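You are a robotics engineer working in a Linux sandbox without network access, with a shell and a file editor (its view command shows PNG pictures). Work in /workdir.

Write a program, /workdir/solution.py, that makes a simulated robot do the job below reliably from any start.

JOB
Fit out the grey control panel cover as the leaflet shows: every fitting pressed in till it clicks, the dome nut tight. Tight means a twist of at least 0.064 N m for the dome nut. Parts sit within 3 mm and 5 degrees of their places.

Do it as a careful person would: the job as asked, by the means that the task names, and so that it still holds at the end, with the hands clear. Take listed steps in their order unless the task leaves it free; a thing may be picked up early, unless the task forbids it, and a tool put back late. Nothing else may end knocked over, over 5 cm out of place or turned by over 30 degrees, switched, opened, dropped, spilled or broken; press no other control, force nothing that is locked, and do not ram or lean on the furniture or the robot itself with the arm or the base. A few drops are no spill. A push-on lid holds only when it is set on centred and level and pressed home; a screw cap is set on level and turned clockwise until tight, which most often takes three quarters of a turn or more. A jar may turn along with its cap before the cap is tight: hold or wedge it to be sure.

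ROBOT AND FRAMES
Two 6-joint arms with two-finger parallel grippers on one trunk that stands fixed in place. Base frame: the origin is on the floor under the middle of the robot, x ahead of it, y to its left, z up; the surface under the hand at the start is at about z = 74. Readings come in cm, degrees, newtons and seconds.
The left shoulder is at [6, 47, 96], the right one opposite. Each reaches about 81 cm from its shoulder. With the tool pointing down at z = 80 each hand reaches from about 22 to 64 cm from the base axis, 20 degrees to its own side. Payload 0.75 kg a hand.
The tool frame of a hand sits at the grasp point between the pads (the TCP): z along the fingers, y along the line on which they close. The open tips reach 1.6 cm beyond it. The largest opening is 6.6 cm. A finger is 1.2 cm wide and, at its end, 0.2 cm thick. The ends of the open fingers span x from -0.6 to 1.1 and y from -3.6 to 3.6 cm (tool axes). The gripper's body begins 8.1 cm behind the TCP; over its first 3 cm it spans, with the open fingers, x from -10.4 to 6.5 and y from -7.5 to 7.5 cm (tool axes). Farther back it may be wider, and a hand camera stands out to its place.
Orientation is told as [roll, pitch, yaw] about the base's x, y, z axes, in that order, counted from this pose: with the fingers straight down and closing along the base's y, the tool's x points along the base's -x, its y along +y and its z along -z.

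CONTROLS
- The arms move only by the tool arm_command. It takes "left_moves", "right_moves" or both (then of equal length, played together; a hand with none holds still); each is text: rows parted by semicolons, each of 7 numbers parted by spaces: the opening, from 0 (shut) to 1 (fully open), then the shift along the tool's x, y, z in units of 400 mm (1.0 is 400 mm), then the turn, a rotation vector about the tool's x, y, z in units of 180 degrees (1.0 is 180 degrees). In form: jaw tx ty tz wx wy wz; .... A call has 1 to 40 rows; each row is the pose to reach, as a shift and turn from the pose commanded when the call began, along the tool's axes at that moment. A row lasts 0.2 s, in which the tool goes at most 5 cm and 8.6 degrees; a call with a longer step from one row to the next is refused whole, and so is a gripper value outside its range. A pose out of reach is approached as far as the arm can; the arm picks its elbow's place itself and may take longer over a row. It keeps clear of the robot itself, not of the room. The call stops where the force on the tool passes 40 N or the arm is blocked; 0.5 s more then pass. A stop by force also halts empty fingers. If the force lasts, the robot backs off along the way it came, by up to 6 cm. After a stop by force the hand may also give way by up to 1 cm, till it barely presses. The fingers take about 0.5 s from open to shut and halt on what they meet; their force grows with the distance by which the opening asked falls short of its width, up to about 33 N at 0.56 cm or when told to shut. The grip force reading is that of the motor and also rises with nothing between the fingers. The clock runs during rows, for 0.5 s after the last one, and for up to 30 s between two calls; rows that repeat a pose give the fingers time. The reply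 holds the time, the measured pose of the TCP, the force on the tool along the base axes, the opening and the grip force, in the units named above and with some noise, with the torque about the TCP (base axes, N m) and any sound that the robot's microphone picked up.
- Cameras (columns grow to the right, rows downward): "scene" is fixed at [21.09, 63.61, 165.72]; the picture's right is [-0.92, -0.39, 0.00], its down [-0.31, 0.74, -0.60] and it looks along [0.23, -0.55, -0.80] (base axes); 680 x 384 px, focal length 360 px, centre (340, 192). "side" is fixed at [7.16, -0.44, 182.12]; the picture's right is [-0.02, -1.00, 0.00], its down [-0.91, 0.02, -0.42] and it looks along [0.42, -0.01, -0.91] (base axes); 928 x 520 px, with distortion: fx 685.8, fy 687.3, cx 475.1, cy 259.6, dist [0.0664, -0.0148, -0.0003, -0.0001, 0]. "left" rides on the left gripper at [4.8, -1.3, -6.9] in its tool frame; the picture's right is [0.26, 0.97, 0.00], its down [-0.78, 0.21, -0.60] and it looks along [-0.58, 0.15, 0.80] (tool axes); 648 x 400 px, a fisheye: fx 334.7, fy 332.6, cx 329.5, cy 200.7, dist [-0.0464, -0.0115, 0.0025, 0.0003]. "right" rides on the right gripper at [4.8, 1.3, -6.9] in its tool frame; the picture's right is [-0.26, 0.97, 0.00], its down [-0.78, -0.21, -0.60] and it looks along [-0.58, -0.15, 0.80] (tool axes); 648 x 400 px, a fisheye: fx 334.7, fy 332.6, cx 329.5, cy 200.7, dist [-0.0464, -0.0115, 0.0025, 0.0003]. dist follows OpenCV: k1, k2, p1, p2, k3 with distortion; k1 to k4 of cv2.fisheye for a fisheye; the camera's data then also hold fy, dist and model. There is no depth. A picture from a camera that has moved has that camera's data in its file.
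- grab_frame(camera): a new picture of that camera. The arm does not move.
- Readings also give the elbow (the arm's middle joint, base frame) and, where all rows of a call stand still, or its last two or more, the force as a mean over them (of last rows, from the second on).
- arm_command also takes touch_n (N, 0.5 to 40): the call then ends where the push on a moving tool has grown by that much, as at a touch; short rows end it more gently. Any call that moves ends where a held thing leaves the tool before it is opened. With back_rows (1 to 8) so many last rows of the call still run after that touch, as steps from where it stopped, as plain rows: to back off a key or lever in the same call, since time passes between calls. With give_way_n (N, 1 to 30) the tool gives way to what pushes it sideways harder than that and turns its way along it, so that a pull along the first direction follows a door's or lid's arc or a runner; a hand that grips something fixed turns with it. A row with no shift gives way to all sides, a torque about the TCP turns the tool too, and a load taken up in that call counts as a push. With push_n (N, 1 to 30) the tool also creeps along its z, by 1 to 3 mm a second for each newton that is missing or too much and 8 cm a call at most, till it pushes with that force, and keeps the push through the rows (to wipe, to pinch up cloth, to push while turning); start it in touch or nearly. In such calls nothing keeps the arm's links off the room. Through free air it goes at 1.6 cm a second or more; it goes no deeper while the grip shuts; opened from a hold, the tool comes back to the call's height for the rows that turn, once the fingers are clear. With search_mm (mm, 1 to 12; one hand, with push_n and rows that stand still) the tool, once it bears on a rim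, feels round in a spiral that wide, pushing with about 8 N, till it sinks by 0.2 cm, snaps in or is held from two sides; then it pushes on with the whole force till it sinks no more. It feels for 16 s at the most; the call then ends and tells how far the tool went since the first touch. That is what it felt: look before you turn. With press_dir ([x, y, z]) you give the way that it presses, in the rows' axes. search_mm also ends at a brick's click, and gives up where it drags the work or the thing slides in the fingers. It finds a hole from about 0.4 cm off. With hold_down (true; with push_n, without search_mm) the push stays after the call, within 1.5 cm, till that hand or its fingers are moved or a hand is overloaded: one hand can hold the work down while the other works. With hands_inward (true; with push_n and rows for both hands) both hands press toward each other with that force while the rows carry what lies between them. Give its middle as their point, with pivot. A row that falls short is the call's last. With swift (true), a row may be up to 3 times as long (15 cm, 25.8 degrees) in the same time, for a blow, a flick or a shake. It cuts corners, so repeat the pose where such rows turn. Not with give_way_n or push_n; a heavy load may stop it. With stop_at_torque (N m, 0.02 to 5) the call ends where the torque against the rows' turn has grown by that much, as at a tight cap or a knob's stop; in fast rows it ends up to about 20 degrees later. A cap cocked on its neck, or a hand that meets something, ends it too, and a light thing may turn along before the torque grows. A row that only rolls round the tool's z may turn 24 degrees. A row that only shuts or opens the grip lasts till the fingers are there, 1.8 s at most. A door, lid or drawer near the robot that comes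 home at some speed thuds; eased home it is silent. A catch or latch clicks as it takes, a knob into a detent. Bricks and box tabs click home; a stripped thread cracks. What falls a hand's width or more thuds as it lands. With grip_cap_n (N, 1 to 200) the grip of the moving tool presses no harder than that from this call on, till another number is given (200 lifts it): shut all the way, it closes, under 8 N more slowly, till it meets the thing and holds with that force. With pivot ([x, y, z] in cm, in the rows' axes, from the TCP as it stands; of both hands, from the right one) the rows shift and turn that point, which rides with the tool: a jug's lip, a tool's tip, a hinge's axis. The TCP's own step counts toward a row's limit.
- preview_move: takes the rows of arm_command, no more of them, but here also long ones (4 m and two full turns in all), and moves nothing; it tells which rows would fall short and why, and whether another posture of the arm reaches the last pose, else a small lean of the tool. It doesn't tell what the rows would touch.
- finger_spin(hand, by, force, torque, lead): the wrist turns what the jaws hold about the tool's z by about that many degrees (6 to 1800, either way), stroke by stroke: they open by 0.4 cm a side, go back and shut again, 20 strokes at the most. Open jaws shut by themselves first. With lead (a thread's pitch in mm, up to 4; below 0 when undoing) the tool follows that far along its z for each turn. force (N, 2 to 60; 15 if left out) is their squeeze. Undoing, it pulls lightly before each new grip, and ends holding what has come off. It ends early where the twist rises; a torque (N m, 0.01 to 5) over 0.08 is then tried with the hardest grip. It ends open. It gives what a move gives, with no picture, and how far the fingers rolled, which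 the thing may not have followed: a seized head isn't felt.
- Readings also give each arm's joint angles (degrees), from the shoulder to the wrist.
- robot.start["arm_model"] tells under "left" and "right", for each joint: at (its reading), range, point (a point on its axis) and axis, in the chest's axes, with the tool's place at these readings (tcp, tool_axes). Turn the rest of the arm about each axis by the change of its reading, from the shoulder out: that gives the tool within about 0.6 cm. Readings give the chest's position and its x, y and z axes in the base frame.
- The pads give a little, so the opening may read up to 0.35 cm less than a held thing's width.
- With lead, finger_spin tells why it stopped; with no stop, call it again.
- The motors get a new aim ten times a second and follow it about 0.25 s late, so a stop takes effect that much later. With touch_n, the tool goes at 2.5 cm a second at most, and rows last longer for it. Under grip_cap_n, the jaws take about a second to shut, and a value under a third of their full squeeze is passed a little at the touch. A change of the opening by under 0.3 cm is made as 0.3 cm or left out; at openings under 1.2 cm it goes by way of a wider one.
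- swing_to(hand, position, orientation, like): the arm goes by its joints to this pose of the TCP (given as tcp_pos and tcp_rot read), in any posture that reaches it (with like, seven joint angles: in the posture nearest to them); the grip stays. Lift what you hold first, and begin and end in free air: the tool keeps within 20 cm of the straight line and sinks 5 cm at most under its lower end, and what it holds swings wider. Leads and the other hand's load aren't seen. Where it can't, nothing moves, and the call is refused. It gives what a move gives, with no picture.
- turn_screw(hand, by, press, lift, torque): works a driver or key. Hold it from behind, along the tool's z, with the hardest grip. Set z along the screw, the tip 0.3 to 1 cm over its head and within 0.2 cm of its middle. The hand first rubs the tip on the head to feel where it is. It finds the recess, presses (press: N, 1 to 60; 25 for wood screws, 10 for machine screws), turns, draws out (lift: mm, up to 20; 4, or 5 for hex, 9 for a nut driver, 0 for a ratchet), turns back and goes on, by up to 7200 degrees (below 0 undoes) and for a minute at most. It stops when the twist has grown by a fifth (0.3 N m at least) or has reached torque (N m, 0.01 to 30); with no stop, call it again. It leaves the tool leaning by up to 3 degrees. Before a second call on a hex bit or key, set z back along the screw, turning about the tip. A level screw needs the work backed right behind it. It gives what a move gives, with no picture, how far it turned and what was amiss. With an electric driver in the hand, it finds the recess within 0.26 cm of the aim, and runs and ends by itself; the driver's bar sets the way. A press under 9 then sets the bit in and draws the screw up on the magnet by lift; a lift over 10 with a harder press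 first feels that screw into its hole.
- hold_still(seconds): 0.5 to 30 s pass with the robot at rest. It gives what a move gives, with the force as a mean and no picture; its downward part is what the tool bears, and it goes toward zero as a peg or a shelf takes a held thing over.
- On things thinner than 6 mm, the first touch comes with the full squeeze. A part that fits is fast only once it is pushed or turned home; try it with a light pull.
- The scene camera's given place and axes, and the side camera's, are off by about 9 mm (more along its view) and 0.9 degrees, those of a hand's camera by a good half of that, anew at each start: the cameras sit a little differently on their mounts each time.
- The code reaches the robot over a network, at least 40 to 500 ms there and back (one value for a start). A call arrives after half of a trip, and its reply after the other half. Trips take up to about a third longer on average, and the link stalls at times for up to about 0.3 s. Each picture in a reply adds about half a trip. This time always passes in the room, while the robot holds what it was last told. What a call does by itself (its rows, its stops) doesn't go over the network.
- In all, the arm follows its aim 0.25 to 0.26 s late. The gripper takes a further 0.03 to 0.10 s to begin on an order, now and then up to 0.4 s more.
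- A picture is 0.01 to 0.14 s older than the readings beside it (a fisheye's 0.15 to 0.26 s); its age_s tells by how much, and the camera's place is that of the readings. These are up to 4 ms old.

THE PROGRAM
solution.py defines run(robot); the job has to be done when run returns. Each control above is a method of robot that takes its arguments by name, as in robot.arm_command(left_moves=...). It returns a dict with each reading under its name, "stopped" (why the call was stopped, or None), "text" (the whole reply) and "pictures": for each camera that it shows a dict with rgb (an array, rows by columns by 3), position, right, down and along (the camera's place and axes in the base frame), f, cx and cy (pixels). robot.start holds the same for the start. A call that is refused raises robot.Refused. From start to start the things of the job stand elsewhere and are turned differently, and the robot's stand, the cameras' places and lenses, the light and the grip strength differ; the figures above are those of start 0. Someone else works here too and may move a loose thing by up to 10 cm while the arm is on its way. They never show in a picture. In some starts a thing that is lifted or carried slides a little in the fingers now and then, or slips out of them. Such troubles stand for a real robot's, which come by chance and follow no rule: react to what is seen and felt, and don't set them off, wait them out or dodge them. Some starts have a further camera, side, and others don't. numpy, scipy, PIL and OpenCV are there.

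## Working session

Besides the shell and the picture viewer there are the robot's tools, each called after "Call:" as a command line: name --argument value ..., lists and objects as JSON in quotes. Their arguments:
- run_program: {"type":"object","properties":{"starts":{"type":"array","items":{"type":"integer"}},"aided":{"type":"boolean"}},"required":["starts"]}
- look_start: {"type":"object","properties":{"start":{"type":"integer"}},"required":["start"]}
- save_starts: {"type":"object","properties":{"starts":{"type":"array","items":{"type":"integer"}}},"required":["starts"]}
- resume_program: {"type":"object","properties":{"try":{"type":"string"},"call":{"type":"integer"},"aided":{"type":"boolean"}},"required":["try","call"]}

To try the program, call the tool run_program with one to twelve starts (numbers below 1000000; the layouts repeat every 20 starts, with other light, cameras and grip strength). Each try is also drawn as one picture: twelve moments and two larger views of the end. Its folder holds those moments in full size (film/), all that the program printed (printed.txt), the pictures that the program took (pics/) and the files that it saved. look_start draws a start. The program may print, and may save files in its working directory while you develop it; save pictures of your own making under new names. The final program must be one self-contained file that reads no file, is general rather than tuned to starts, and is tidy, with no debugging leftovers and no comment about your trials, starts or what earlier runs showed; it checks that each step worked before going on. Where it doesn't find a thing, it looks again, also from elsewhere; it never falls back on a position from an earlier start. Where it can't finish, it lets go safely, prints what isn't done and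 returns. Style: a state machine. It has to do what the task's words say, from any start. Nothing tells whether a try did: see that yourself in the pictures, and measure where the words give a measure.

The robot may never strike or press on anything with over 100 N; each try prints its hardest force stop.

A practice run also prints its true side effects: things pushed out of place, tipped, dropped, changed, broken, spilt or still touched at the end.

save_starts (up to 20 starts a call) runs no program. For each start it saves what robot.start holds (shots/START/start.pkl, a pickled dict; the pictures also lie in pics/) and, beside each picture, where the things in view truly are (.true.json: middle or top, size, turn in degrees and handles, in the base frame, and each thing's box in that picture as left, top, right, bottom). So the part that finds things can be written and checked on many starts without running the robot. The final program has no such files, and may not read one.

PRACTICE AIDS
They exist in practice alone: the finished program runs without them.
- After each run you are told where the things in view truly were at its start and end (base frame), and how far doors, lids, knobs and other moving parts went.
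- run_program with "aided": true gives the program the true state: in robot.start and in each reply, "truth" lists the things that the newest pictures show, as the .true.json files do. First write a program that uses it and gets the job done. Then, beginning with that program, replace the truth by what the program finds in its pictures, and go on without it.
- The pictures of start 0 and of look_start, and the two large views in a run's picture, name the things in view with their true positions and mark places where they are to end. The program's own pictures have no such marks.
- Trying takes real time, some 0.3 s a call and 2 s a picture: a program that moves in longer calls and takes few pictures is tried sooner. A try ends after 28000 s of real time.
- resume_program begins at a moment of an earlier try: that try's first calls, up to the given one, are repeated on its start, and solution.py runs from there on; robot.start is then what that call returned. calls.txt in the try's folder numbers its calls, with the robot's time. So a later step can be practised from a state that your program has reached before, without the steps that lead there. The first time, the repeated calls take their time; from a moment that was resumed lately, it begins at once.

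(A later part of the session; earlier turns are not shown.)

```bash
cd /workdir && cat src/a_geom.py src/b_model.py src/e_kit.py
```

```text
# ---------------------------------------------------------------- geometry
# Poses are 4 x 4 matrices; lengths are in cm and angles in degrees.

DOWN = np.diag([-1.0, 1.0, -1.0])           # tool axes at roll = pitch = yaw = 0


def turn(axis, angle):
    """Rotation matrix about the x (0), y (1) or z (2) axis."""
    c, s = math.cos(math.radians(angle)), math.sin(math.radians(angle))
    i, j = (axis + 1) % 3, (axis + 2) % 3
    m = np.eye(3)
    m[i, i], m[i, j], m[j, i], m[j, j] = c, -s, s, c
    return m


def frame(rotation=None, origin=(0.0, 0.0, 0.0)):
    m = np.eye(4)
    if rotation is not None:
        m[:3, :3] = rotation
    m[:3, 3] = origin
    return m


def shift(x=0.0, y=0.0, z=0.0):
    return frame(None, (x, y, z))


def level(x, y, z, yaw=0.0):
    return frame(turn(2, yaw), (x, y, z))


def inverse(m):
    return frame(m[:3, :3].T, -m[:3, :3].T @ m[:3, 3])


def apply(m, points):
    return np.asarray(points, float) @ m[:3, :3].T + m[:3, 3]


def to_twist(m):
    """Shift and rotation vector of a pose, as six numbers."""
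    return np.r_[m[:3, 3], Rotation.from_matrix(m[:3, :3]).as_rotvec(degrees=True)]


def from_twist(twist):
    return frame(Rotation.from_rotvec(twist[3:], degrees=True).as_matrix(), twist[:3])


def yaw_of(m):
    return math.degrees(math.atan2(m[1, 0] - m[0, 1], m[0, 0] + m[1, 1]))


def tilt_of(m):
    return math.degrees(math.acos(min(1.0, max(-1.0, m[2, 2]))))


def wrap(angle, period=360.0):
    return (angle + period / 2) % period - period / 2


def leaning(heading, lean, tip):
    """Tool pose with the fingers' ends at `tip`. The camera's side of the hand
    faces `heading`, and the fingers slant that way by `lean`."""
    axes = turn(2, heading) @ turn(1, -lean) @ DOWN @ turn(2, 180)
    return frame(axes, np.asarray(tip, float) - axes @ FINGERTIP)


def between(a, b, fraction):
    """The pose that lies part of the way from a to b."""
    axes = a[:3, :3] @ from_twist(to_twist(inverse(a) @ b) * fraction)[:3, :3]
    return frame(axes, a[:3, 3] + (b[:3, 3] - a[:3, 3]) * fraction)


# The joints, from the shoulder out: waist, upper arm, elbow, forearm roll, wrist pitch, wrist roll.
UPPER_ARM, FOREARM, HAND = 30.594, 30.0, 19.974
SHOULDER = {"left": np.array([6.0, 47.0, 96.0]), "right": np.array([6.0, -47.0, 96.0])}
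WRIST_TO_TOOL = np.array([[0.0, 0, 1], [0, 1, 0], [-1, 0, 0]])


def forward(side, q):
    upper = turn(2, q[0]) @ turn(1, q[1])
    fore = upper @ turn(1, q[2])
    hand = fore @ turn(0, q[3]) @ turn(1, q[4]) @ turn(0, q[5])
    return frame(hand @ WRIST_TO_TOOL,
                 SHOULDER[side] + UPPER_ARM * upper[:, 0] + FOREARM * fore[:, 0] + HAND * hand[:, 0])


def stretch(side, pose):
    """Distance from the shoulder to the wrist."""
    return np.linalg.norm(pose[:3, 3] - HAND * pose[:3, 2] - SHOULDER[side])


def backward(side, pose):
    """Joint angles for a tool pose, with the elbow up and the wrist bent down."""
    wrist = pose[:3, 3] - HAND * pose[:3, 2] - SHOULDER[side]
    distance = np.linalg.norm(wrist)
    bend = math.acos(np.clip((distance ** 2 - UPPER_ARM ** 2 - FOREARM ** 2) / (2 * UPPER_ARM * FOREARM), -1, 0.995))
    rise = math.asin(wrist[2] / distance) + math.atan2(FOREARM * math.sin(bend), UPPER_ARM + FOREARM * math.cos(bend))
    arm = np.degrees([math.atan2(wrist[1], wrist[0]), -rise, bend])
    m = (turn(2, arm[0]) @ turn(1, arm[1] + arm[2])).T @ pose[:3, :3] @ WRIST_TO_TOOL.T
    return np.r_[arm, np.degrees([math.atan2(m[1, 0], -m[2, 0]), math.acos(np.clip(m[0, 0], -1, 1)),
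                                  math.atan2(m[0, 1], m[0, 2])])]


def tip_jacobian(side, q):
    """Shift of the fingers' ends for a degree of each joint (3 x 6)."""
    tips = [apply(forward(side, q + step), FINGERTIP) for step in np.vstack([np.zeros(6), 0.01 * np.eye(6)])]
    return (np.array(tips[1:]) - tips[0]).T / 0.01
# ------------------------------------------------------------------ shapes
# A fitting's frame lies in the middle of the face that it rests on, with z up
# and x as on its board. Boards and cover have theirs on their top face.

COLOURS = {
    "table": (124, 143, 116), "finger": (42, 38, 34), "cover": (215, 195, 175), "dark": (35, 22, 12),
    "board": (196, 150, 105), "board side": (99, 77, 56), "glass": (53, 71, 64), "green": (70, 143, 63),
    "black": (70, 61, 57), "black side": (38, 29, 23), "white": (283, 278, 264), "white side": (181, 154, 129),
    "steel": (185, 167, 147), "steel side": (142, 121, 100), "grey": (119, 112, 108), "grey side": (64, 56, 51),
    "orange": (265, 156, 67), "orange side": (137, 61, 11), "blue": (93, 124, 190), "blue side": (39, 43, 60),
    "teal": (69, 166, 159), "teal side": (48, 89, 78), "yellow": (269, 211, 43), "yellow side": (170, 120, 9),
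    "red": (202, 53, 41), "amber": (195, 146, 34), "chrome side": (190, 165, 140), "cover side": (128, 116, 104),
}

Patch = namedtuple("Patch", "shapes colour trust", defaults=(1.0,))


def disc(z, radius, corners=28):
    angles = np.linspace(0, 2 * np.pi, corners, endpoint=False)
    radius *= 1.004 if corners > 8 else 1.0
    return np.column_stack([radius * np.cos(angles), radius * np.sin(angles), np.full(corners, float(z))])


def oblong(z, half_x, half_y, corner=0.0):
    points = []
    for quarter, (sx, sy) in enumerate(((1, 1), (-1, 1), (-1, -1), (1, -1))):
        for a in np.linspace(0, np.pi / 2, 1 if corner == 0 else 3 if corner < 0.5 else 5) + quarter * np.pi / 2:
            points.append((sx * (half_x - corner) + corner * np.cos(a), sy * (half_y - corner) + corner * np.sin(a), z))
    return np.array(points, float)


def at_height(points, z):
    return points * (1, 1, 0) + (0, 0, z)


def block(top, base, colour, trust=1.0):
    return [Patch([np.vstack([top, at_height(top, base)])], colour + " side", 0.7 * trust), Patch([top], colour, trust)]


def pillow(half, base, top, bevel, colour):
    """A box (two half sizes) or a cylinder (one) with rounded edges."""
    rings = []
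    for angle in np.radians([0, 45, 90]):
        inset, rise = bevel * (1 - math.cos(angle)), bevel * (1 - math.sin(angle))
        sizes = [size - inset for size in half]
        rings += [disc(z, *sizes) if len(half) == 1 else oblong(z, *sizes, bevel - inset + 1e-3)
                  for z in (top - rise, base + rise)]
    return [Patch([np.vstack(rings)], colour + " side"), Patch([rings[2]], colour, 0.4)]


def dome(radius, base, shoulder, top, colour):
    rings = [disc(shoulder + (top - shoulder) * math.sin(a), radius * math.cos(a)) for a in np.radians([0, 20, 40, 60, 78])]
    return [Patch([np.vstack([disc(base, radius)] + rings)], colour)]


def bore(top, base, colour="dark"):
    return [Patch([top, at_height(top, base)], colour)]


def placed(patches, pose):
    return [p._replace(shapes=[apply(pose, s) for s in p.shapes]) for p in patches]


def lamp(colour):
    return block(disc(0.25, 1.05), 0, "chrome", 0.0)[:1] + dome(0.935, 0.26, 0.965, 1.645, colour)


LOOKS = {
    "rivet": pillow((0.8,), 0, 1.0, 0.11, "blue"),
    "grille": pillow((2.03, 2.835), 0, 1.0, 0.23, "white")
    + [Patch([oblong(1.03, 0.15, 2.19) + (0.597 * k, 0, 0)], "dark", 0.5) for k in range(-2, 3)],
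    "grommet": block(disc(1.0, 1.35), 0, "black") + [Patch([disc(1.0, 0.595)], "dark", 0.5)],
    "red lamp": lamp("red"), "yellow lamp": lamp("amber"), "green lamp": lamp("green"),
    "key": pillow((1.21, 1.61), 0, 0.99, 0.19, "black") + pillow((0.77, 1.165), 0.88, 1.37, 0.19, "orange"),
    "gland": pillow((1.31, 1.31), 0, 1.0, 0.2, "grey") + block(disc(1.84, 0.8), 1.0, "grey", 0.5)
    + [Patch([disc(1.84, 0.365)], "dark", 0.5)],
    "collar": block(disc(0.9, 2.19), 0, "yellow") + [Patch([disc(0.9, 0.935)], "yellow side")]
    + bore(disc(0.9, 0.935), -0.8),
    "bezel": block(oblong(0.98, 2.785, 4.485), 0, "black") + bore(oblong(0.98, 1.625, 3.335), -1.05, "board side"),
    "nut": [Patch([np.vstack([disc(0, 1.365, 6), disc(1.23, 1.365, 6)])], "steel side", 0.7)]
    + block(disc(1.81, 1.155), 1.23, "steel") + [Patch([disc(1.81, 0.39)], "board side")],
    "stop button": dome(1.575, 0.44, 1.5, 1.85, "red"),
    "window": pillow((2.135, 3.805), 0, 0.975, 0.22, "teal") + [Patch([oblong(1.0, 1.505, 3.21)], "glass")],
}

BOARDS = {side: placed(block(oblong(0, 12.18, 10.48, 0.8), -2, "board", 0.5), shift(-7.51, y))
          for side, y in (("left", 6.0), ("right", -6.0))}
COVER = oblong(0, 10.27, 17.3, 1.7)

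# The fittings in the leaflet's order: step, kind, board, place on it, place in the cover.
KIT = (
    (2, "rivet", "left", (-17.3, -1.0), (7.8, 14.8)), (2, "rivet", "left", (-17.5, 4.0), (-7.8, 14.8)),
    (2, "rivet", "right", (-17.3, 1.0), (7.8, -14.8)), (2, "rivet", "right", (-17.3, -4.0), (-7.8, -14.8)),
    (3, "grille", "left", (0.0, 0.0), (5.3, 9.5)), (3, "grommet", "left", (-7.0, 11.0), (0.0, 13.5)),
    (3, "grille", "right", (0.0, 0.0), (5.3, -9.5)), (3, "grommet", "right", (-7.0, -4.5), (0.0, -13.5)),
    (4, "red lamp", "right", (-7.0, 1.5), (-0.6, 4.5)), (4, "green lamp", "left", (-7.0, 4.0), (-0.6, -4.5)),
    (4, "yellow lamp", "left", (-7.0, -1.5), (-0.6, 0.0)),
    (5, "key", "left", (-12.3, -0.5), (-6.2, 2.6)), (5, "key", "right", (-12.3, 0.5), (-6.2, -2.6)),
    (6, "gland", "left", (-12.7, 6.0), (-5.2, 9.0)), (6, "bezel", "left", (0.0, 10.5), (5.3, 0.0)),
    (6, "collar", "right", (-8.0, -12.2), (-5.2, -9.0)),
    (7, "nut", "left", (-15.0, 12.2), (-5.2, 9.0)), (7, "stop button", "right", (-15.5, -11.5), (-5.2, -9.0)),
    (7, "window", "right", (0.0, -11.0), (5.3, 0.0)),
)
HOLES = {
    "rivet": disc(0, 0.405), "grille": oblong(0, 1.58, 2.43), "grommet": disc(0, 0.98), "red lamp": disc(0, 0.79),
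    "yellow lamp": disc(0, 0.79), "green lamp": disc(0, 0.79), "key": oblong(0, 0.88, 1.28),
    "gland": oblong(0, 0.925, 0.925), "bezel": oblong(0, 2.19, 3.92), "collar": disc(0, 1.38),
    "stop button": disc(0, 0.935), "window": oblong(0, 1.625, 3.2),
}


def hole(kind):
    return [Patch([HOLES[kind]], "cover side", 0.8)] + bore(HOLES[kind], -0.39)


def peg(kind, length):
    """The part of a fitting that goes into its hole."""
    rim = HOLES[kind]
    inward = np.sign(rim) if len(rim) == 4 else rim / np.linalg.norm(rim[0])
    colour = "black side" if "lamp" in kind or kind == "stop button" else LOOKS[kind][0].colour
    return [Patch([np.vstack([at_height(rim - inset * inward, z) for inset, z in (
        (0.055, 0.3), (0.055, 0.12 - length), (0.17, -length))])], colour)]


FINGERTIP = np.array([0.28, 0.0, 1.62])      # middle of the fingers' ends, in the tool's frame


def fingers(opening):
    """Both fingers in the tool's frame: a wedge, its round knuckle and its root."""
    wedge = [(x, y, 1.62) for x in (0.78, -0.22) for y in (0.0, 0.17)]
    wedge += [(1.93, 0.62, -4.09), (1.82, 2.47, -3.65), (-3.31, 0.85, -6.93), (-3.31, 2.8, -6.93),
              (1.24, 0.8, -6.13), (1.24, 2.8, -6.13)]
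    knuckle = [(1.62 + 1.08 * math.cos(a), y, -5.02 + 1.08 * math.sin(a))
               for a in np.radians([-60, -30, 0, 20, 40, 60, 80, 180]) for y in (0.75, 2.53)]
    root = [(x, y, z) for x, z in ((1.85, -6.1), (-2.1, -5.9), (-2.3, -9.0), (1.85, -8.0)) for y in (0.9, 3.5)]
    return [Patch([(np.array(points) + (0, opening / 2, 0)) * (1, side, 1)], "finger", trust)
            for side in (1, -1) for points, trust in ((wedge, 1.0), (knuckle, 0.3), (root, 0.0))]


def hand_points(opening):
    """Points on the fingers, the camera and the gripper's body that must not run into anything."""
    wedge = np.linspace([(0.78, 0.17, 1.62), (-0.22, 0.17, 1.62)], [(2.7, 2.5, -4.5), (-2.5, 2.5, -4.5)], 7)
    wedge = wedge.reshape(-1, 3) + (0, opening / 2, 0)
    body = [(x, y, -7.9) for x in (-10.4, -5, 0, 6.5) for y in (-7.5, -4, 0, 4, 7.5)]
    return np.vstack([wedge, wedge * (1, -1, 1), body, [(6.2, y, -6.2) for y in (-3, 0, 3)]])
# ---------------------------------------------------------------- fittings

# Half sizes where the fingers take a fitting (one for a round one), its height, the length of its peg,
# and how far from its middle two fingertips can press on it.
Size = namedtuple("Size", "half height peg rim")
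SIZES = {
    "rivet": Size((0.8,), 1.0, 1.3, 0.1), "grommet": Size((1.35,), 1.0, 0.9, 0.95),
    "collar": Size((2.2,), 0.9, 0.8, 1.55), "red lamp": Size((0.95,), 1.6, 1.2, 0.35),
    "yellow lamp": Size((0.95,), 1.6, 1.2, 0.35), "green lamp": Size((0.95,), 1.6, 1.2, 0.35),
    "stop button": Size((1.6,), 1.8, 1.3, 0.5), "key": Size((1.2, 1.6), 1.3, 1.35, 0.3),
    "gland": Size((1.3, 1.3), 1.9, 1.2, 0.55), "grille": Size((2.0, 2.8), 1.0, 1.0, 0.9),
    "bezel": Size((2.8, 4.5), 1.0, 1.0, 2.2), "window": Size((2.1, 3.75), 0.7, 1.35, 0.9),
    "nut": Size((1.25, 1.25), 1.8, 0.0, 0.0),
}
STANDS_ON = {"nut": "gland", "stop button": "collar", "window": "bezel"}
SEAT_HEIGHT = {"nut": 1.45, "stop button": 0.9, "window": 1.0}       # the nut's is at the start of its thread
NUT_PERIOD = 45                              # the fingers sit square on the nut every so many degrees


class Fitting:
    def __init__(self, step, kind, board, pocket, hole):
        self.step, self.kind, self.size, self.looks = step, kind, SIZES[kind], LOOKS[kind]
        self.carrier, self.pose = board, shift(*pocket)      # what it is on, and where on that
        self.seat = shift(*hole, SEAT_HEIGHT.get(kind, 0.0))
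        self.whole = (peg(kind, self.size.peg) if self.size.peg else []) + self.looks
        self.entry = self.size.peg or 0.4                    # how far above its seat it meets its counterpart
        self.round = len(self.size.half) == 1
        self.play = 0.01 if self.round else 4.0              # doubt about its turn when it is loose
        self.done = False
        self.setbacks = 0

    def resting(self, rotation):
        """Its pose on a floor at height zero when it is turned so."""
        return frame(rotation, (0, 0, -min((patch.shapes[0] @ rotation[2]).min() for patch in self.whole)))

    def rests(self):
        """The ways in which it comes to rest: upright and, if it is small, on its side."""
        sides = {"key": [turn(1, 74), turn(1, 70) @ turn(2, 90)]}.get(self.kind, [turn(1, 92)])
        return [self.resting(rotation) for rotation in [np.eye(3)] + (sides if max(self.size.half) < 2 else [])]


def lying(pose):
    return tilt_of(pose) > 50


# The hand's heading and lean in the fitting's frame, where its tips are, how wide the thing is there, a cost.
Grasp = namedtuple("Grasp", "heading lean tip width cost")


def grasps(part):
    """The ways to take an upright fitting. A round one may be turned at will."""
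    half = part.size.half
    for lean in range(-35, 41, 5):
        height = 0.2 + 0.5 * abs(math.sin(math.radians(lean))) + (0.35 if part.kind == "stop button" else 0.0)
        if part.kind == "collar":
            for heading in range(0, 360, 10):
                yield Grasp(heading, lean, (0, 0, height), 2 * half[0], 0.0)
        elif part.round:
            yield Grasp(0, lean, (0, 0, height), 2 * half[0], 0.0)
        elif part.kind == "nut":
            for heading in np.arange(NUT_PERIOD / 2, 360, NUT_PERIOD) if lean == 0 else ():
                yield Grasp(heading, 0, turn(2, heading) @ (FINGERTIP[0], 0, 0.3), 2 * half[1], 0.0)
        elif part.kind == "bezel":
            for (heading, ahead), end in itertools.product(((0, 1), (180, -1)), (1, -1)):
                yield Grasp(heading, lean, (ahead * lean / 75, end * 3.835, height), 1.29, 0.0)
        elif part.kind == "window":
            for heading, along in itertools.product((90, 270), (0, 1.3, -1.3, 2.4, -2.4)):
                yield Grasp(heading, lean, (0, along, height), 2 * half[0], along ** 2 / 3)
        else:
            for heading, across in ((0, 1), (90, 0), (180, 1), (270, 0)):
                yield Grasp(heading, lean, (0, 0, height), 2 * half[across], 0.3 * half[across])


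def side_grasps(part, pose):
    """The ways to take a fitting that lies on its side."""
    across = int(abs(pose[2, 0]) > abs(pose[2, 1]))
    heading = 90 * (1 - across) + (180 if pose[2, 1 - across] > 0 else 0)
    for lean in range(48, 110, 4):
        tip = (0, 0, 1.0 if part.kind == "stop button" else 0.55) - 0.25 * (turn(2, heading) @ turn(1, -lean))[:, 2]
        width = 2 * part.size.half[0 if part.round else across]
        yield Grasp(heading, lean, tip, width, 0.0)
        yield Grasp(heading + 180, -lean, tip, width, 0.0)


def hand_on(pose, grasp):
    return pose @ leaning(grasp.heading, grasp.lean, grasp.tip)


def strain(side, pose):
    """How awkward a tool pose is for an arm; infinite beyond its reach."""
    q, reach = backward(side, pose), stretch(side, pose)
    from_trunk = min(pose[0, 3] - back * pose[0, 2] for back in (12.0, HAND))
    if reach > 59.6 or from_trunk < 24.5 or q[4] < 12 or abs(q[5]) > 163 or abs(q[3]) > 110:
        return math.inf
    outward, lever, _ = turn(2, -q[0]) @ pose[:3, 2] * HAND
    lean = math.degrees(math.acos(-pose[2, 2]))
    return ((max(reach - 55, 0) / 2) ** 2 + (max(25 - q[4], 0) / 8) ** 2 + (lever / 5) ** 2 + (lean / 20) ** 2
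            + (min(outward, 0) / 3) ** 2 + max(26.5 - from_trunk, 0) ** 2)


def turns(part, pose):
    """The turns about its own axis with which a fitting may be given a pose."""
    period = {"gland": 90, "nut": 10, "collar": 360}.get(part.kind, 10 if part.round else 360)
    return [level(0, 0, 0, yaw) for yaw in range(0, 360, 360 if lying(pose) else period)]


Plan = namedtuple("Plan", "cost side grasp source target")


def plan_move(part, sides, source, target, free):
    """The easiest arm and grasp to take a fitting from one pose to another. `free` tells whether
    the hand has room. `source` and `target` of the plan are the turns to give those poses."""
    best = Plan(math.inf, None, None, None, None)
    for side, grasp in itertools.product(sides, side_grasps(part, source) if lying(source) else grasps(part)):
        ends = []
        for pose, choices in ((source, turns(part, source) if part.round else [np.eye(4)]), (target, turns(part, target))):
            hands = [hand_on(pose @ choice, grasp) for choice in choices]
            ends.append([(cost + (10 * hand[2, 1]) ** 2 / 3, backward(side, hand)[5], choice)
                         for hand, choice in zip(hands, choices)
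                         if (cost := strain(side, hand)) < 30 and free(hand, grasp.width + 1.4)])
        squint = 0.0 if lying(source) else (min(grasp.lean + 15, 0) / 7) ** 2      # the camera looks on too flatly
        for first, second in itertools.product(*ends):
            cost = grasp.cost + squint + first[0] + second[0] + (abs(first[1] - second[1]) + abs(first[1])) / 200
            if cost < best.cost:
                best = Plan(cost, side, grasp, first[2], second[2])
    return best


def plan_push(part, sides, seat):
    """The easiest arm and grasp to press on a fitting with both fingertips."""
    best = Plan(math.inf, None, None, np.eye(4), np.eye(4))
    for side, heading, lean in itertools.product(sides, range(0, 360, 10), range(-35, 36, 5)):
        width = 2 * part.size.rim / (max(abs(math.sin(math.radians(heading))), 0.1) if part.kind == "bezel" else 1)
        low_corner = turn(2, heading)[:, 0] * 0.5 * math.copysign(min(abs(lean) / 10, 1), lean)
        grasp = Grasp(heading, lean, low_corner + (0, 0, part.size.height + 0.5 * abs(math.sin(math.radians(lean)))),
                      max(width - 0.2, 0.0), 0.0)
        hand = hand_on(seat, grasp)
        cost = strain(side, hand) + (max(stretch(side, hand) - 53, 0) / 2) ** 2 + abs(backward(side, hand)[5]) / 60
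        if width < 6.0 and cost < best.cost:
            best = best._replace(cost=cost, side=side, grasp=grasp)
    return best
```

```bash
cd /workdir && cat src/c_vision.py
```

```text
# ------------------------------------------------------------------ vision
# A body is a list of convex patches with a pose in the camera's frame. Its
# outlines are drawn, the matching colour steps are sought across them in the
# picture, and the pose is bent until both agree.

HIDDEN = -1                                  # label of pixels that tell nothing


class Picture:
    def __init__(self, data):
        self.data = data
        self.rgb = data["rgb"].astype(np.float32)
        self.height, self.width = self.rgb.shape[:2]
        axes = np.column_stack([data["right"], data["down"], data["along"]])
        self.pose = frame(Rotation.from_matrix(axes).as_matrix(), data["position"])
        self.fisheye = data.get("model") == "fisheye"
        self.focal = np.array([data["f"], data.get("fy", data["f"])])
        self.centre = np.array([data["cx"], data["cy"]]) - 0.5
        self.gain = np.ones(3)               # colour cast and exposure
        self._blurred = {}

    def blurred(self, sigma):
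        if sigma not in self._blurred:
            self._blurred[sigma] = cv2.GaussianBlur(self.rgb, (0, 0), sigma)
        return self._blurred[sigma]

    def project(self, points):
        """Pixels of points given in the camera's frame."""
        xy, z = points[..., :2], points[..., 2]
        k = self.data.get("dist")
        if self.fisheye:
            r = np.maximum(np.hypot(xy[..., 0], xy[..., 1]), 1e-9)
            a = np.minimum(np.arctan2(r, z), 1.9)
            a2 = a * a
            xy = xy * (a * (1 + a2 * (k[0] + a2 * (k[1] + a2 * (k[2] + a2 * k[3])))) / r)[..., None]
        else:
            xy = xy / np.maximum(z, 1.0)[..., None]
            if k is not None:
                r2 = np.minimum((xy * xy).sum(-1), 1.5)
                xy = xy * (1 + r2 * (k[0] + r2 * (k[1] + r2 * k[4])))[..., None]
        return self.centre + self.focal * xy

    def hidden(self, masks):
        """The pixels under the masks: polygons, each with a margin (px)."""
        covered = np.zeros((self.height, self.width), np.uint8)
        for polygon, margin in masks:
            polygon = np.round(polygon * 8).astype(np.int32)
            cv2.fillPoly(covered, [polygon], 1, shift=3)
            cv2.polylines(covered, [polygon], True, 1, 2 * margin + 1, shift=3)
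        return covered > 0

    def inside(self, pixels, margin=3):
        ok = ((pixels >= margin) & (pixels <= (self.width - 1 - margin, self.height - 1 - margin))).all(-1)
        if self.fisheye:
            ok &= np.linalg.norm(pixels - self.centre, axis=-1) < 0.98 * self.focal[0]
        return ok


def sample(image, pixels):
    pixels = pixels.astype(np.float32)
    return cv2.remap(image, pixels[..., 0], pixels[..., 1], cv2.INTER_LINEAR,
                     borderMode=cv2.BORDER_REPLICATE)


def outline(points, eye, spacing):
    """Points along the outline of a convex patch as seen from the eye, with
    the two corners and the fraction that each is interpolated from."""
    rays = points - eye
    flat = rays[:, :2] / np.maximum(np.abs(rays[:, 2:]), 0.05)
    first = cv2.convexHull(flat.astype(np.float32), returnPoints=False)[:, 0]
    second = np.roll(first, -1)
    unit = rays / np.linalg.norm(rays, axis=1)[:, None]
    count = np.ceil(np.linalg.norm(unit[second] - unit[first], axis=1) / spacing).astype(int).clip(1)
    side = np.repeat(np.arange(len(first)), count)
    fraction = (np.arange(len(side)) - (np.cumsum(count) - count)[side]) / count[side]
    return first[side], second[side], fraction


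class Drawing:
    """The bodies as the camera should see them: a label for each pixel and
    points along each visible edge. Later bodies cover earlier ones."""

    def __init__(self, picture, bodies, masks=(), alone=False, spacing=5.0):
        """Edges of bodies drawn `alone` are told by their own colour only, whatever lies behind."""
        self.picture, self.labels = picture, np.zeros((picture.height, picture.width), np.int16)
        self.alone = alone
        self.patches, self.owners = [Patch(None, "table")], [-1]
        rims = []
        for index, (patches, pose) in enumerate(bodies):
            eye = inverse(pose)[:3, 3]
            for patch in patches:
                label, fills = len(self.patches), []
                self.patches.append(patch)
                self.owners.append(index)
                for number, points in enumerate(patch.shapes):
                    i, j, f = outline(points, eye, spacing / picture.focal[0])
                    rim = points[i] + (points[j] - points[i]) * f[:, None]
                    pixels = picture.project(apply(pose, rim))
                    fills.append(np.round(pixels * 8).astype(np.int32))
                    twin = rim + (patch.shapes[-1 - number] - points)[0]       # a bore's other end
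                    beyond = picture.project(apply(pose, twin)) - pixels if len(patch.shapes) > 1 else 0 * pixels
                    trust = np.full(len(i), patch.trust * 0.4 ** number)
                    rims.append((np.full(len(i), label), rim, pixels, beyond, trust))
                    rims[-1] += (np.column_stack([np.full(len(i), number), i, j, f]),)  # dev
                self._fill(fills, label)
        self.labels[picture.hidden(masks)] = HIDDEN
        self._find_edges(rims)

    def _fill(self, polygons, label):
        """Paints where all the polygons overlap: a bore shows its depth only
        where both of its ends line up."""
        if len(polygons) == 1:
            cv2.fillPoly(self.labels, polygons, label, shift=3)
            return
        count = np.zeros(self.labels.shape, np.uint8)
        for polygon in polygons:
            count += cv2.fillPoly(np.zeros_like(count), [polygon], 1, shift=3)
        self.labels[count == len(polygons)] = label

    def label_at(self, pixels):
        at = np.round(pixels).astype(int)
        return self.labels[at[:, 1].clip(0, self.picture.height - 1), at[:, 0].clip(0, self.picture.width - 1)]

    def _find_edges(self, rims):
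        label, _, start, beyond, trust = (np.concatenate([r[k] for r in rims]) for k in range(5))
        along = np.concatenate([np.roll(r[2], -1, 0) - r[2] for r in rims])
        middle = np.concatenate([(r[1] + np.roll(r[1], -1, 0)) / 2 for r in rims])
        centre = np.concatenate([np.broadcast_to(r[2].mean(0), r[2].shape) for r in rims])
        source = np.concatenate([r[5] for r in rims])  # dev
        pixels = start + along / 2
        length = np.linalg.norm(along, axis=1)
        normal = along[:, ::-1] * (1, -1) / np.maximum(length, 1e-6)[:, None]
        normal *= np.sign(((pixels - centre) * normal).sum(1))[:, None]
        inner, outer = self.label_at(pixels - 1.7 * normal), self.label_at(pixels + 1.7 * normal)
        self.colours = np.array([COLOURS[p.colour] for p in self.patches], np.float32)
        step = self.colours[label] - self.colours[outer]
        trust = trust * np.minimum(length / 5.0, 1.0) * ((beyond * normal).sum(1) >= 0)
        hues = np.array([p.colour.split()[0] for p in self.patches])
        distinct = (hues[label] != hues[outer]) if self.alone else np.linalg.norm(step, axis=1) > 28
        keep = ((inner == label) & (outer != label) & (outer != HIDDEN) & (outer < label) & (trust > 0)
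                & (self.label_at(pixels + 4 * normal) != HIDDEN)
                & distinct & self.picture.inside(pixels))
        self.points, self.pixels, self.normal = middle[keep], pixels[keep], normal[keep]
        self.label, self.step, self.trust = label[keep], step[keep], trust[keep]
        self.owner = np.array(self.owners)[self.label]
        self.source, self.outer = source[keep], outer[keep]  # dev

    def learn_colours(self):
        """Takes each patch's colour from the picture, shade included."""
        for label in np.unique(self.label):
            seen = self.picture.rgb[self.labels == label]
            if len(seen) > 30:
                self.colours[label] = np.median(seen, axis=0) / self.picture.gain

    def contrast(self, inner, outer, index):
        """How much the colours met just inside and outside of edge points look like those edges."""
        if self.alone:
            own = self.colours[self.label[index]][:, None]
            near, far = (np.linalg.norm(rgb - own, axis=2) for rgb in (inner, outer))
            scale = 0.5 * np.linalg.norm(own, axis=2) + 25
            return np.linalg.norm(inner - outer, axis=2) / scale / (1 + (near / (0.7 * far + 0.3 * scale)) ** 4)
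        size = np.linalg.norm(self.step[index], axis=1)[:, None]
        slope = np.einsum("nkc,nc->nk", inner - outer, self.step[index] / size)
        agree = slope / (np.linalg.norm(inner - outer, axis=2) + 3.0)
        return np.clip(slope / size, 0, None) * np.clip(agree, 0, 1) ** 2

    def seek(self, reach):
        """How far outward of each edge point the picture shows the expected
        colour step (px), and how clearly (0 to 1)."""
        offsets = np.arange(-reach - 2, reach + 2.01, 0.5)
        if not len(self.pixels):
            return np.zeros(0), np.zeros(0)
        line = self.pixels[:, None] + offsets[None, :, None] * self.normal[:, None]
        values = sample(self.picture.blurred(0.6), line) / self.picture.gain
        score = self.contrast(values[:, :-4], values[:, 4:], slice(None))
        offsets = offsets[2:-2]
        peak = (score[:, 1:-1] >= score[:, :-2]) & (score[:, 1:-1] > score[:, 2:])
        merit = np.minimum(score[:, 1:-1], 0.5) * peak * (1 - 0.5 * (offsets[1:-1] / (reach + 1)) ** 2)
        best = merit.argmax(1) + 1
        rows = np.arange(len(best))
        a, b, c = score[rows, best - 1], score[rows, best], score[rows, best + 1]
        found = offsets[best] + 0.25 * np.clip((a - c) / np.minimum(a - 2 * b + c, -1e-6), -1, 1)
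        inner, outer = values[rows, best].sum(1), values[rows, best + 4].sum(1)
        found -= 0.5 * (inner - outer) / (inner + outer + 20)        # blur makes bright faces look larger
        clarity = np.clip((b - 0.06) / 0.2, 0, 1) * (merit[rows, best - 1] > 0)
        return found, clarity

    def search(self, pivot, spread):
        """The twist about the pivot that lays the chosen edges best on the
        picture. Each small group of edge points scores every shift nearby;
        twists drawn at random, ever nearer the best, collect those scores."""
        index = np.flatnonzero(self.chosen)
        index = index[::1 + len(index) // 450]
        cell = np.floor(self.pixels[index] / 70).astype(int) @ (1, 100)
        _, group = np.unique(cell, return_inverse=True)
        member = (group == np.arange(group.max() + 1)[:, None]).astype(np.float32)
        middles = member @ self.seen[index] / member.sum(1)[:, None]
        across = [pixel_jacobian(self.picture, middles, np.array(d, float), pivot) for d in ((1, 0), (0, 1))]
        size_px = np.median(np.linalg.norm(np.hstack(across) * np.tile(spread, 2), axis=1))
        pitch = 2 if size_px < 12 else 3 if size_px < 30 else 4
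        half = int(np.clip(2.2 * size_px / pitch, 5, 22))
        image = self.picture.blurred(0.5 * pitch) / self.picture.gain.astype(np.float32)
        grid = np.arange(-half, half + 1) * pitch
        at = self.pixels[index, None] + np.stack(np.meshgrid(grid, grid), -1).reshape(-1, 2)
        span = 0.8 * pitch * self.normal[index, None]
        score = self.contrast(sample(image, at - span), sample(image, at + span), index)
        score = np.minimum(score / 0.42, 1) * self.picture.inside(at, 0)
        maps = ((member * self.trust[index]) @ score).reshape(-1, len(grid), len(grid)).astype(np.float32)
        rng = np.random.default_rng(0)
        best, rows = np.zeros((1, 6)), np.arange(len(maps))
        for blur, scatter, count in ((1.6, 1.0, 30000), (1.0, 0.35, 15000), (0.6, 0.15, 6000), (0.3, 0.06, 3000)):
            soft = np.pad([cv2.GaussianBlur(m, (0, 0), blur) for m in maps], ((0, 0), (1, 1), (1, 1)))
            twists = np.vstack([best, best[rng.integers(len(best), size=count)]
                                + rng.normal(size=(count, 6)) * scatter * np.asarray(spread)])
            u, v = ((twists @ j.T / pitch + half + 1.5).astype(int).clip(0, 2 * half + 2) for j in across)
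            total = soft[rows, v, u].sum(1) * (1 - 0.008 * ((twists / spread) ** 2).sum(1))
            best = twists[np.argsort(-total)[:40]]
        return best[0]

    def measure_gain(self):
        """Sets the picture's colour gain from its large, plain faces."""
        labels = self.labels[::6, ::6]
        plain = np.array([p.colour in ("cover", "board") for p in self.patches] + [False])[labels]
        if plain.sum() > 40:
            ratio = self.picture.rgb[::6, ::6][plain] / self.colours[labels[plain]]
            self.picture.gain = np.clip(np.median(ratio, axis=0), 0.4, 1.6)


def pixel_jacobian(picture, points, normal, pivot):
    """How far each point moves along its normal (px) for a small twist about
    the pivot frame; the points and the pivot are in the camera's frame."""
    base = picture.project(points)
    slope = np.stack([((picture.project(points + 1e-3 * axis) - base) * normal).sum(1) * 1e3
                      for axis in pivot[:3, :3].T], 1)
    local = apply(inverse(pivot), points)
    return np.hstack([slope, np.cross(local, slope) * math.pi / 180])


def fit(picture, bodies, moving, pivot, spread, masks=(), reaches=(10, 5, 3, 2), coarse=False, alone=False, focus=None):
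    """Moves the bodies numbered in `moving` as one until they match the picture.

    `spread` is how far they are thought to be off, as a twist about `pivot`; edges near
    the point `focus` count most. Returns the motion (camera frame), the covariance of that
    twist and the final drawing, whose `score` is the share of their edges that was confirmed.
    """
    motion, weight = np.eye(4), np.diag(1 / np.asarray(spread, float) ** 2)
    information = weight

    def draw():
        moved = [(p, motion @ pose if i in moving else pose) for i, (p, pose) in enumerate(bodies)]
        result = Drawing(picture, moved, masks, alone)
        if alone:
            result.learn_colours()
        result.chosen = np.isin(result.owner, moving)
        poses = np.array([pose for _, pose in moved])[result.owner]
        result.seen = np.einsum("nij,nj->ni", poses[:, :3, :3], result.points) + poses[:, :3, 3]
        return result

    def solve(jacobian, offset, trust, scale):
        prior = to_twist(inverse(pivot) @ motion @ pivot)
        twist = np.zeros(6)
        for soften in (4.0, 2.0, 1.0, 1.0):
            w = trust / (1 + ((offset - jacobian @ twist) / (scale * soften)) ** 2) ** 2
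            normal_matrix = (jacobian.T * w) @ jacobian / 4.0 + weight
            twist = np.linalg.solve(normal_matrix, (jacobian.T * w) @ offset / 4.0 - weight @ prior)
        return pivot @ from_twist(prior + twist) @ inverse(pivot), normal_matrix

    drawing = draw()
    drawing.measure_gain()
    if coarse and drawing.chosen.sum() > 8:
        motion = pivot @ from_twist(drawing.search(pivot, spread)) @ inverse(pivot)
        drawing = draw()
        drawing.measure_gain()
    for reach in reaches:
        use = drawing.chosen
        if use.sum() > 5:
            offset, clarity = drawing.seek(reach)
            if focus is not None:
                clarity *= 0.25 + 3.0 / (1 + (np.linalg.norm(drawing.seen - focus, axis=1) / 3.0) ** 3)
            jacobian = pixel_jacobian(picture, drawing.seen[use], drawing.normal[use], pivot)
            motion, information = solve(jacobian, offset[use], (drawing.trust * clarity)[use], 0.7 + 0.25 * reach)
            drawing = draw()
    drawing.offset, drawing.clarity = drawing.seek(3)
    drawing.matched = (np.abs(drawing.offset) < 1.6) & (drawing.clarity > 0.3)
    trust = drawing.trust * drawing.chosen
    drawing.score = (trust * drawing.matched).sum() / (trust.sum() + 1.0)
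    return motion, np.linalg.inv(information), drawing


def silhouettes(picture, patches, pose, margin):
    """Masks that hide a body, given in the camera's frame, from a fit."""
    masks = []
    for patch in patches:
        points = apply(pose, patch.shapes[0])
        i, j, f = outline(points, np.zeros(3), 0.03)
        masks.append((picture.project(points[i] + (points[j] - points[i]) * f[:, None]), margin))
    return masks


def tint(rgb):
    """Hue and brightness, scaled so that a step of 1 is a clear difference."""
    rgb = np.maximum(rgb, 0) + 6.0
    total = rgb.sum(-1, keepdims=True)
    return np.concatenate([rgb / total / 0.05, np.log(total) / 0.45], -1).astype(np.float32)


class TopView:
    """A picture laid on a level plane: rows run along x and columns along y."""

    def __init__(self, picture, camera, height, masks, pitch, x, y):
        self.corner, self.pitch = np.array([x[0], y[0]], float), pitch
        xs, ys = np.meshgrid(np.arange(*x, pitch), np.arange(*y, pitch), indexing="ij")
        points = apply(inverse(camera), np.stack([xs, ys, np.full_like(xs, height)], -1))
        pixels = picture.project(points)
        hidden = picture.hidden(masks).astype(np.float32)
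        self.valid = picture.inside(pixels) & (points[..., 2] > 1) & (sample(hidden, pixels) == 0)
        self.rgb = sample(picture.blurred(1.0), pixels)
        green = self.valid & (self.rgb[..., 1] > 1.04 * self.rgb[..., [0, 2]].max(-1))
        if green.sum() > 50:
            self.rgb /= np.median(self.rgb[green], axis=0) / COLOURS["table"]

    def find(self, patches, yaws, radius=26.0):
        """Yields the places (x, y, yaw) where a body's colours match, the best first, and how well (up to 1)."""
        half = int(radius / self.pitch)
        names = sorted({p.colour for p in patches if "side" not in p.colour})
        seen = tint(self.rgb)
        evidence = [(np.exp(-0.5 * ((seen - tint(np.array(COLOURS[n]))) ** 2).sum(-1) / 1.7) - 0.3) * self.valid
                    for n in names]
        size = [cv2.getOptimalDFTSize(n + 2 * half) for n in self.valid.shape]
        spectra = [np.fft.rfft2(e, size) for e in evidence]
        scores = []
        for yaw in yaws:
            labels = np.full((2 * half + 1,) * 2, -1, np.int16)
            for patch in patches:
                if patch.colour in names:
                    flat = half - apply(level(0, 0, 0, yaw), patch.shapes[0])[:, 1::-1] / self.pitch
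                    hull = cv2.convexHull(np.round(flat * 8).astype(np.int32))
                    cv2.fillPoly(labels, [hull], names.index(patch.colour), shift=3)
            areas = [labels == i for i in range(len(names))]
            total = sum(s * np.fft.rfft2(a / math.sqrt(a.sum() + 20), size) for s, a in zip(spectra, areas))
            total /= sum(0.7 * a.sum() / math.sqrt(a.sum() + 20) for a in areas)
            scores.append(np.fft.irfft2(total, size)[half:half + self.valid.shape[0], half:half + self.valid.shape[1]])
        best = np.max(scores, axis=0)
        while best.max() > 0.001:
            row, column = np.unravel_index(best.argmax(), best.shape)
            yaw = yaws[np.argmax([s[row, column] for s in scores])]
            yield (*(self.corner + self.pitch * np.array([row, column])), yaw, best[row, column])
            cv2.circle(best, (int(column), int(row)), half // 2, 0.0, -1)
```

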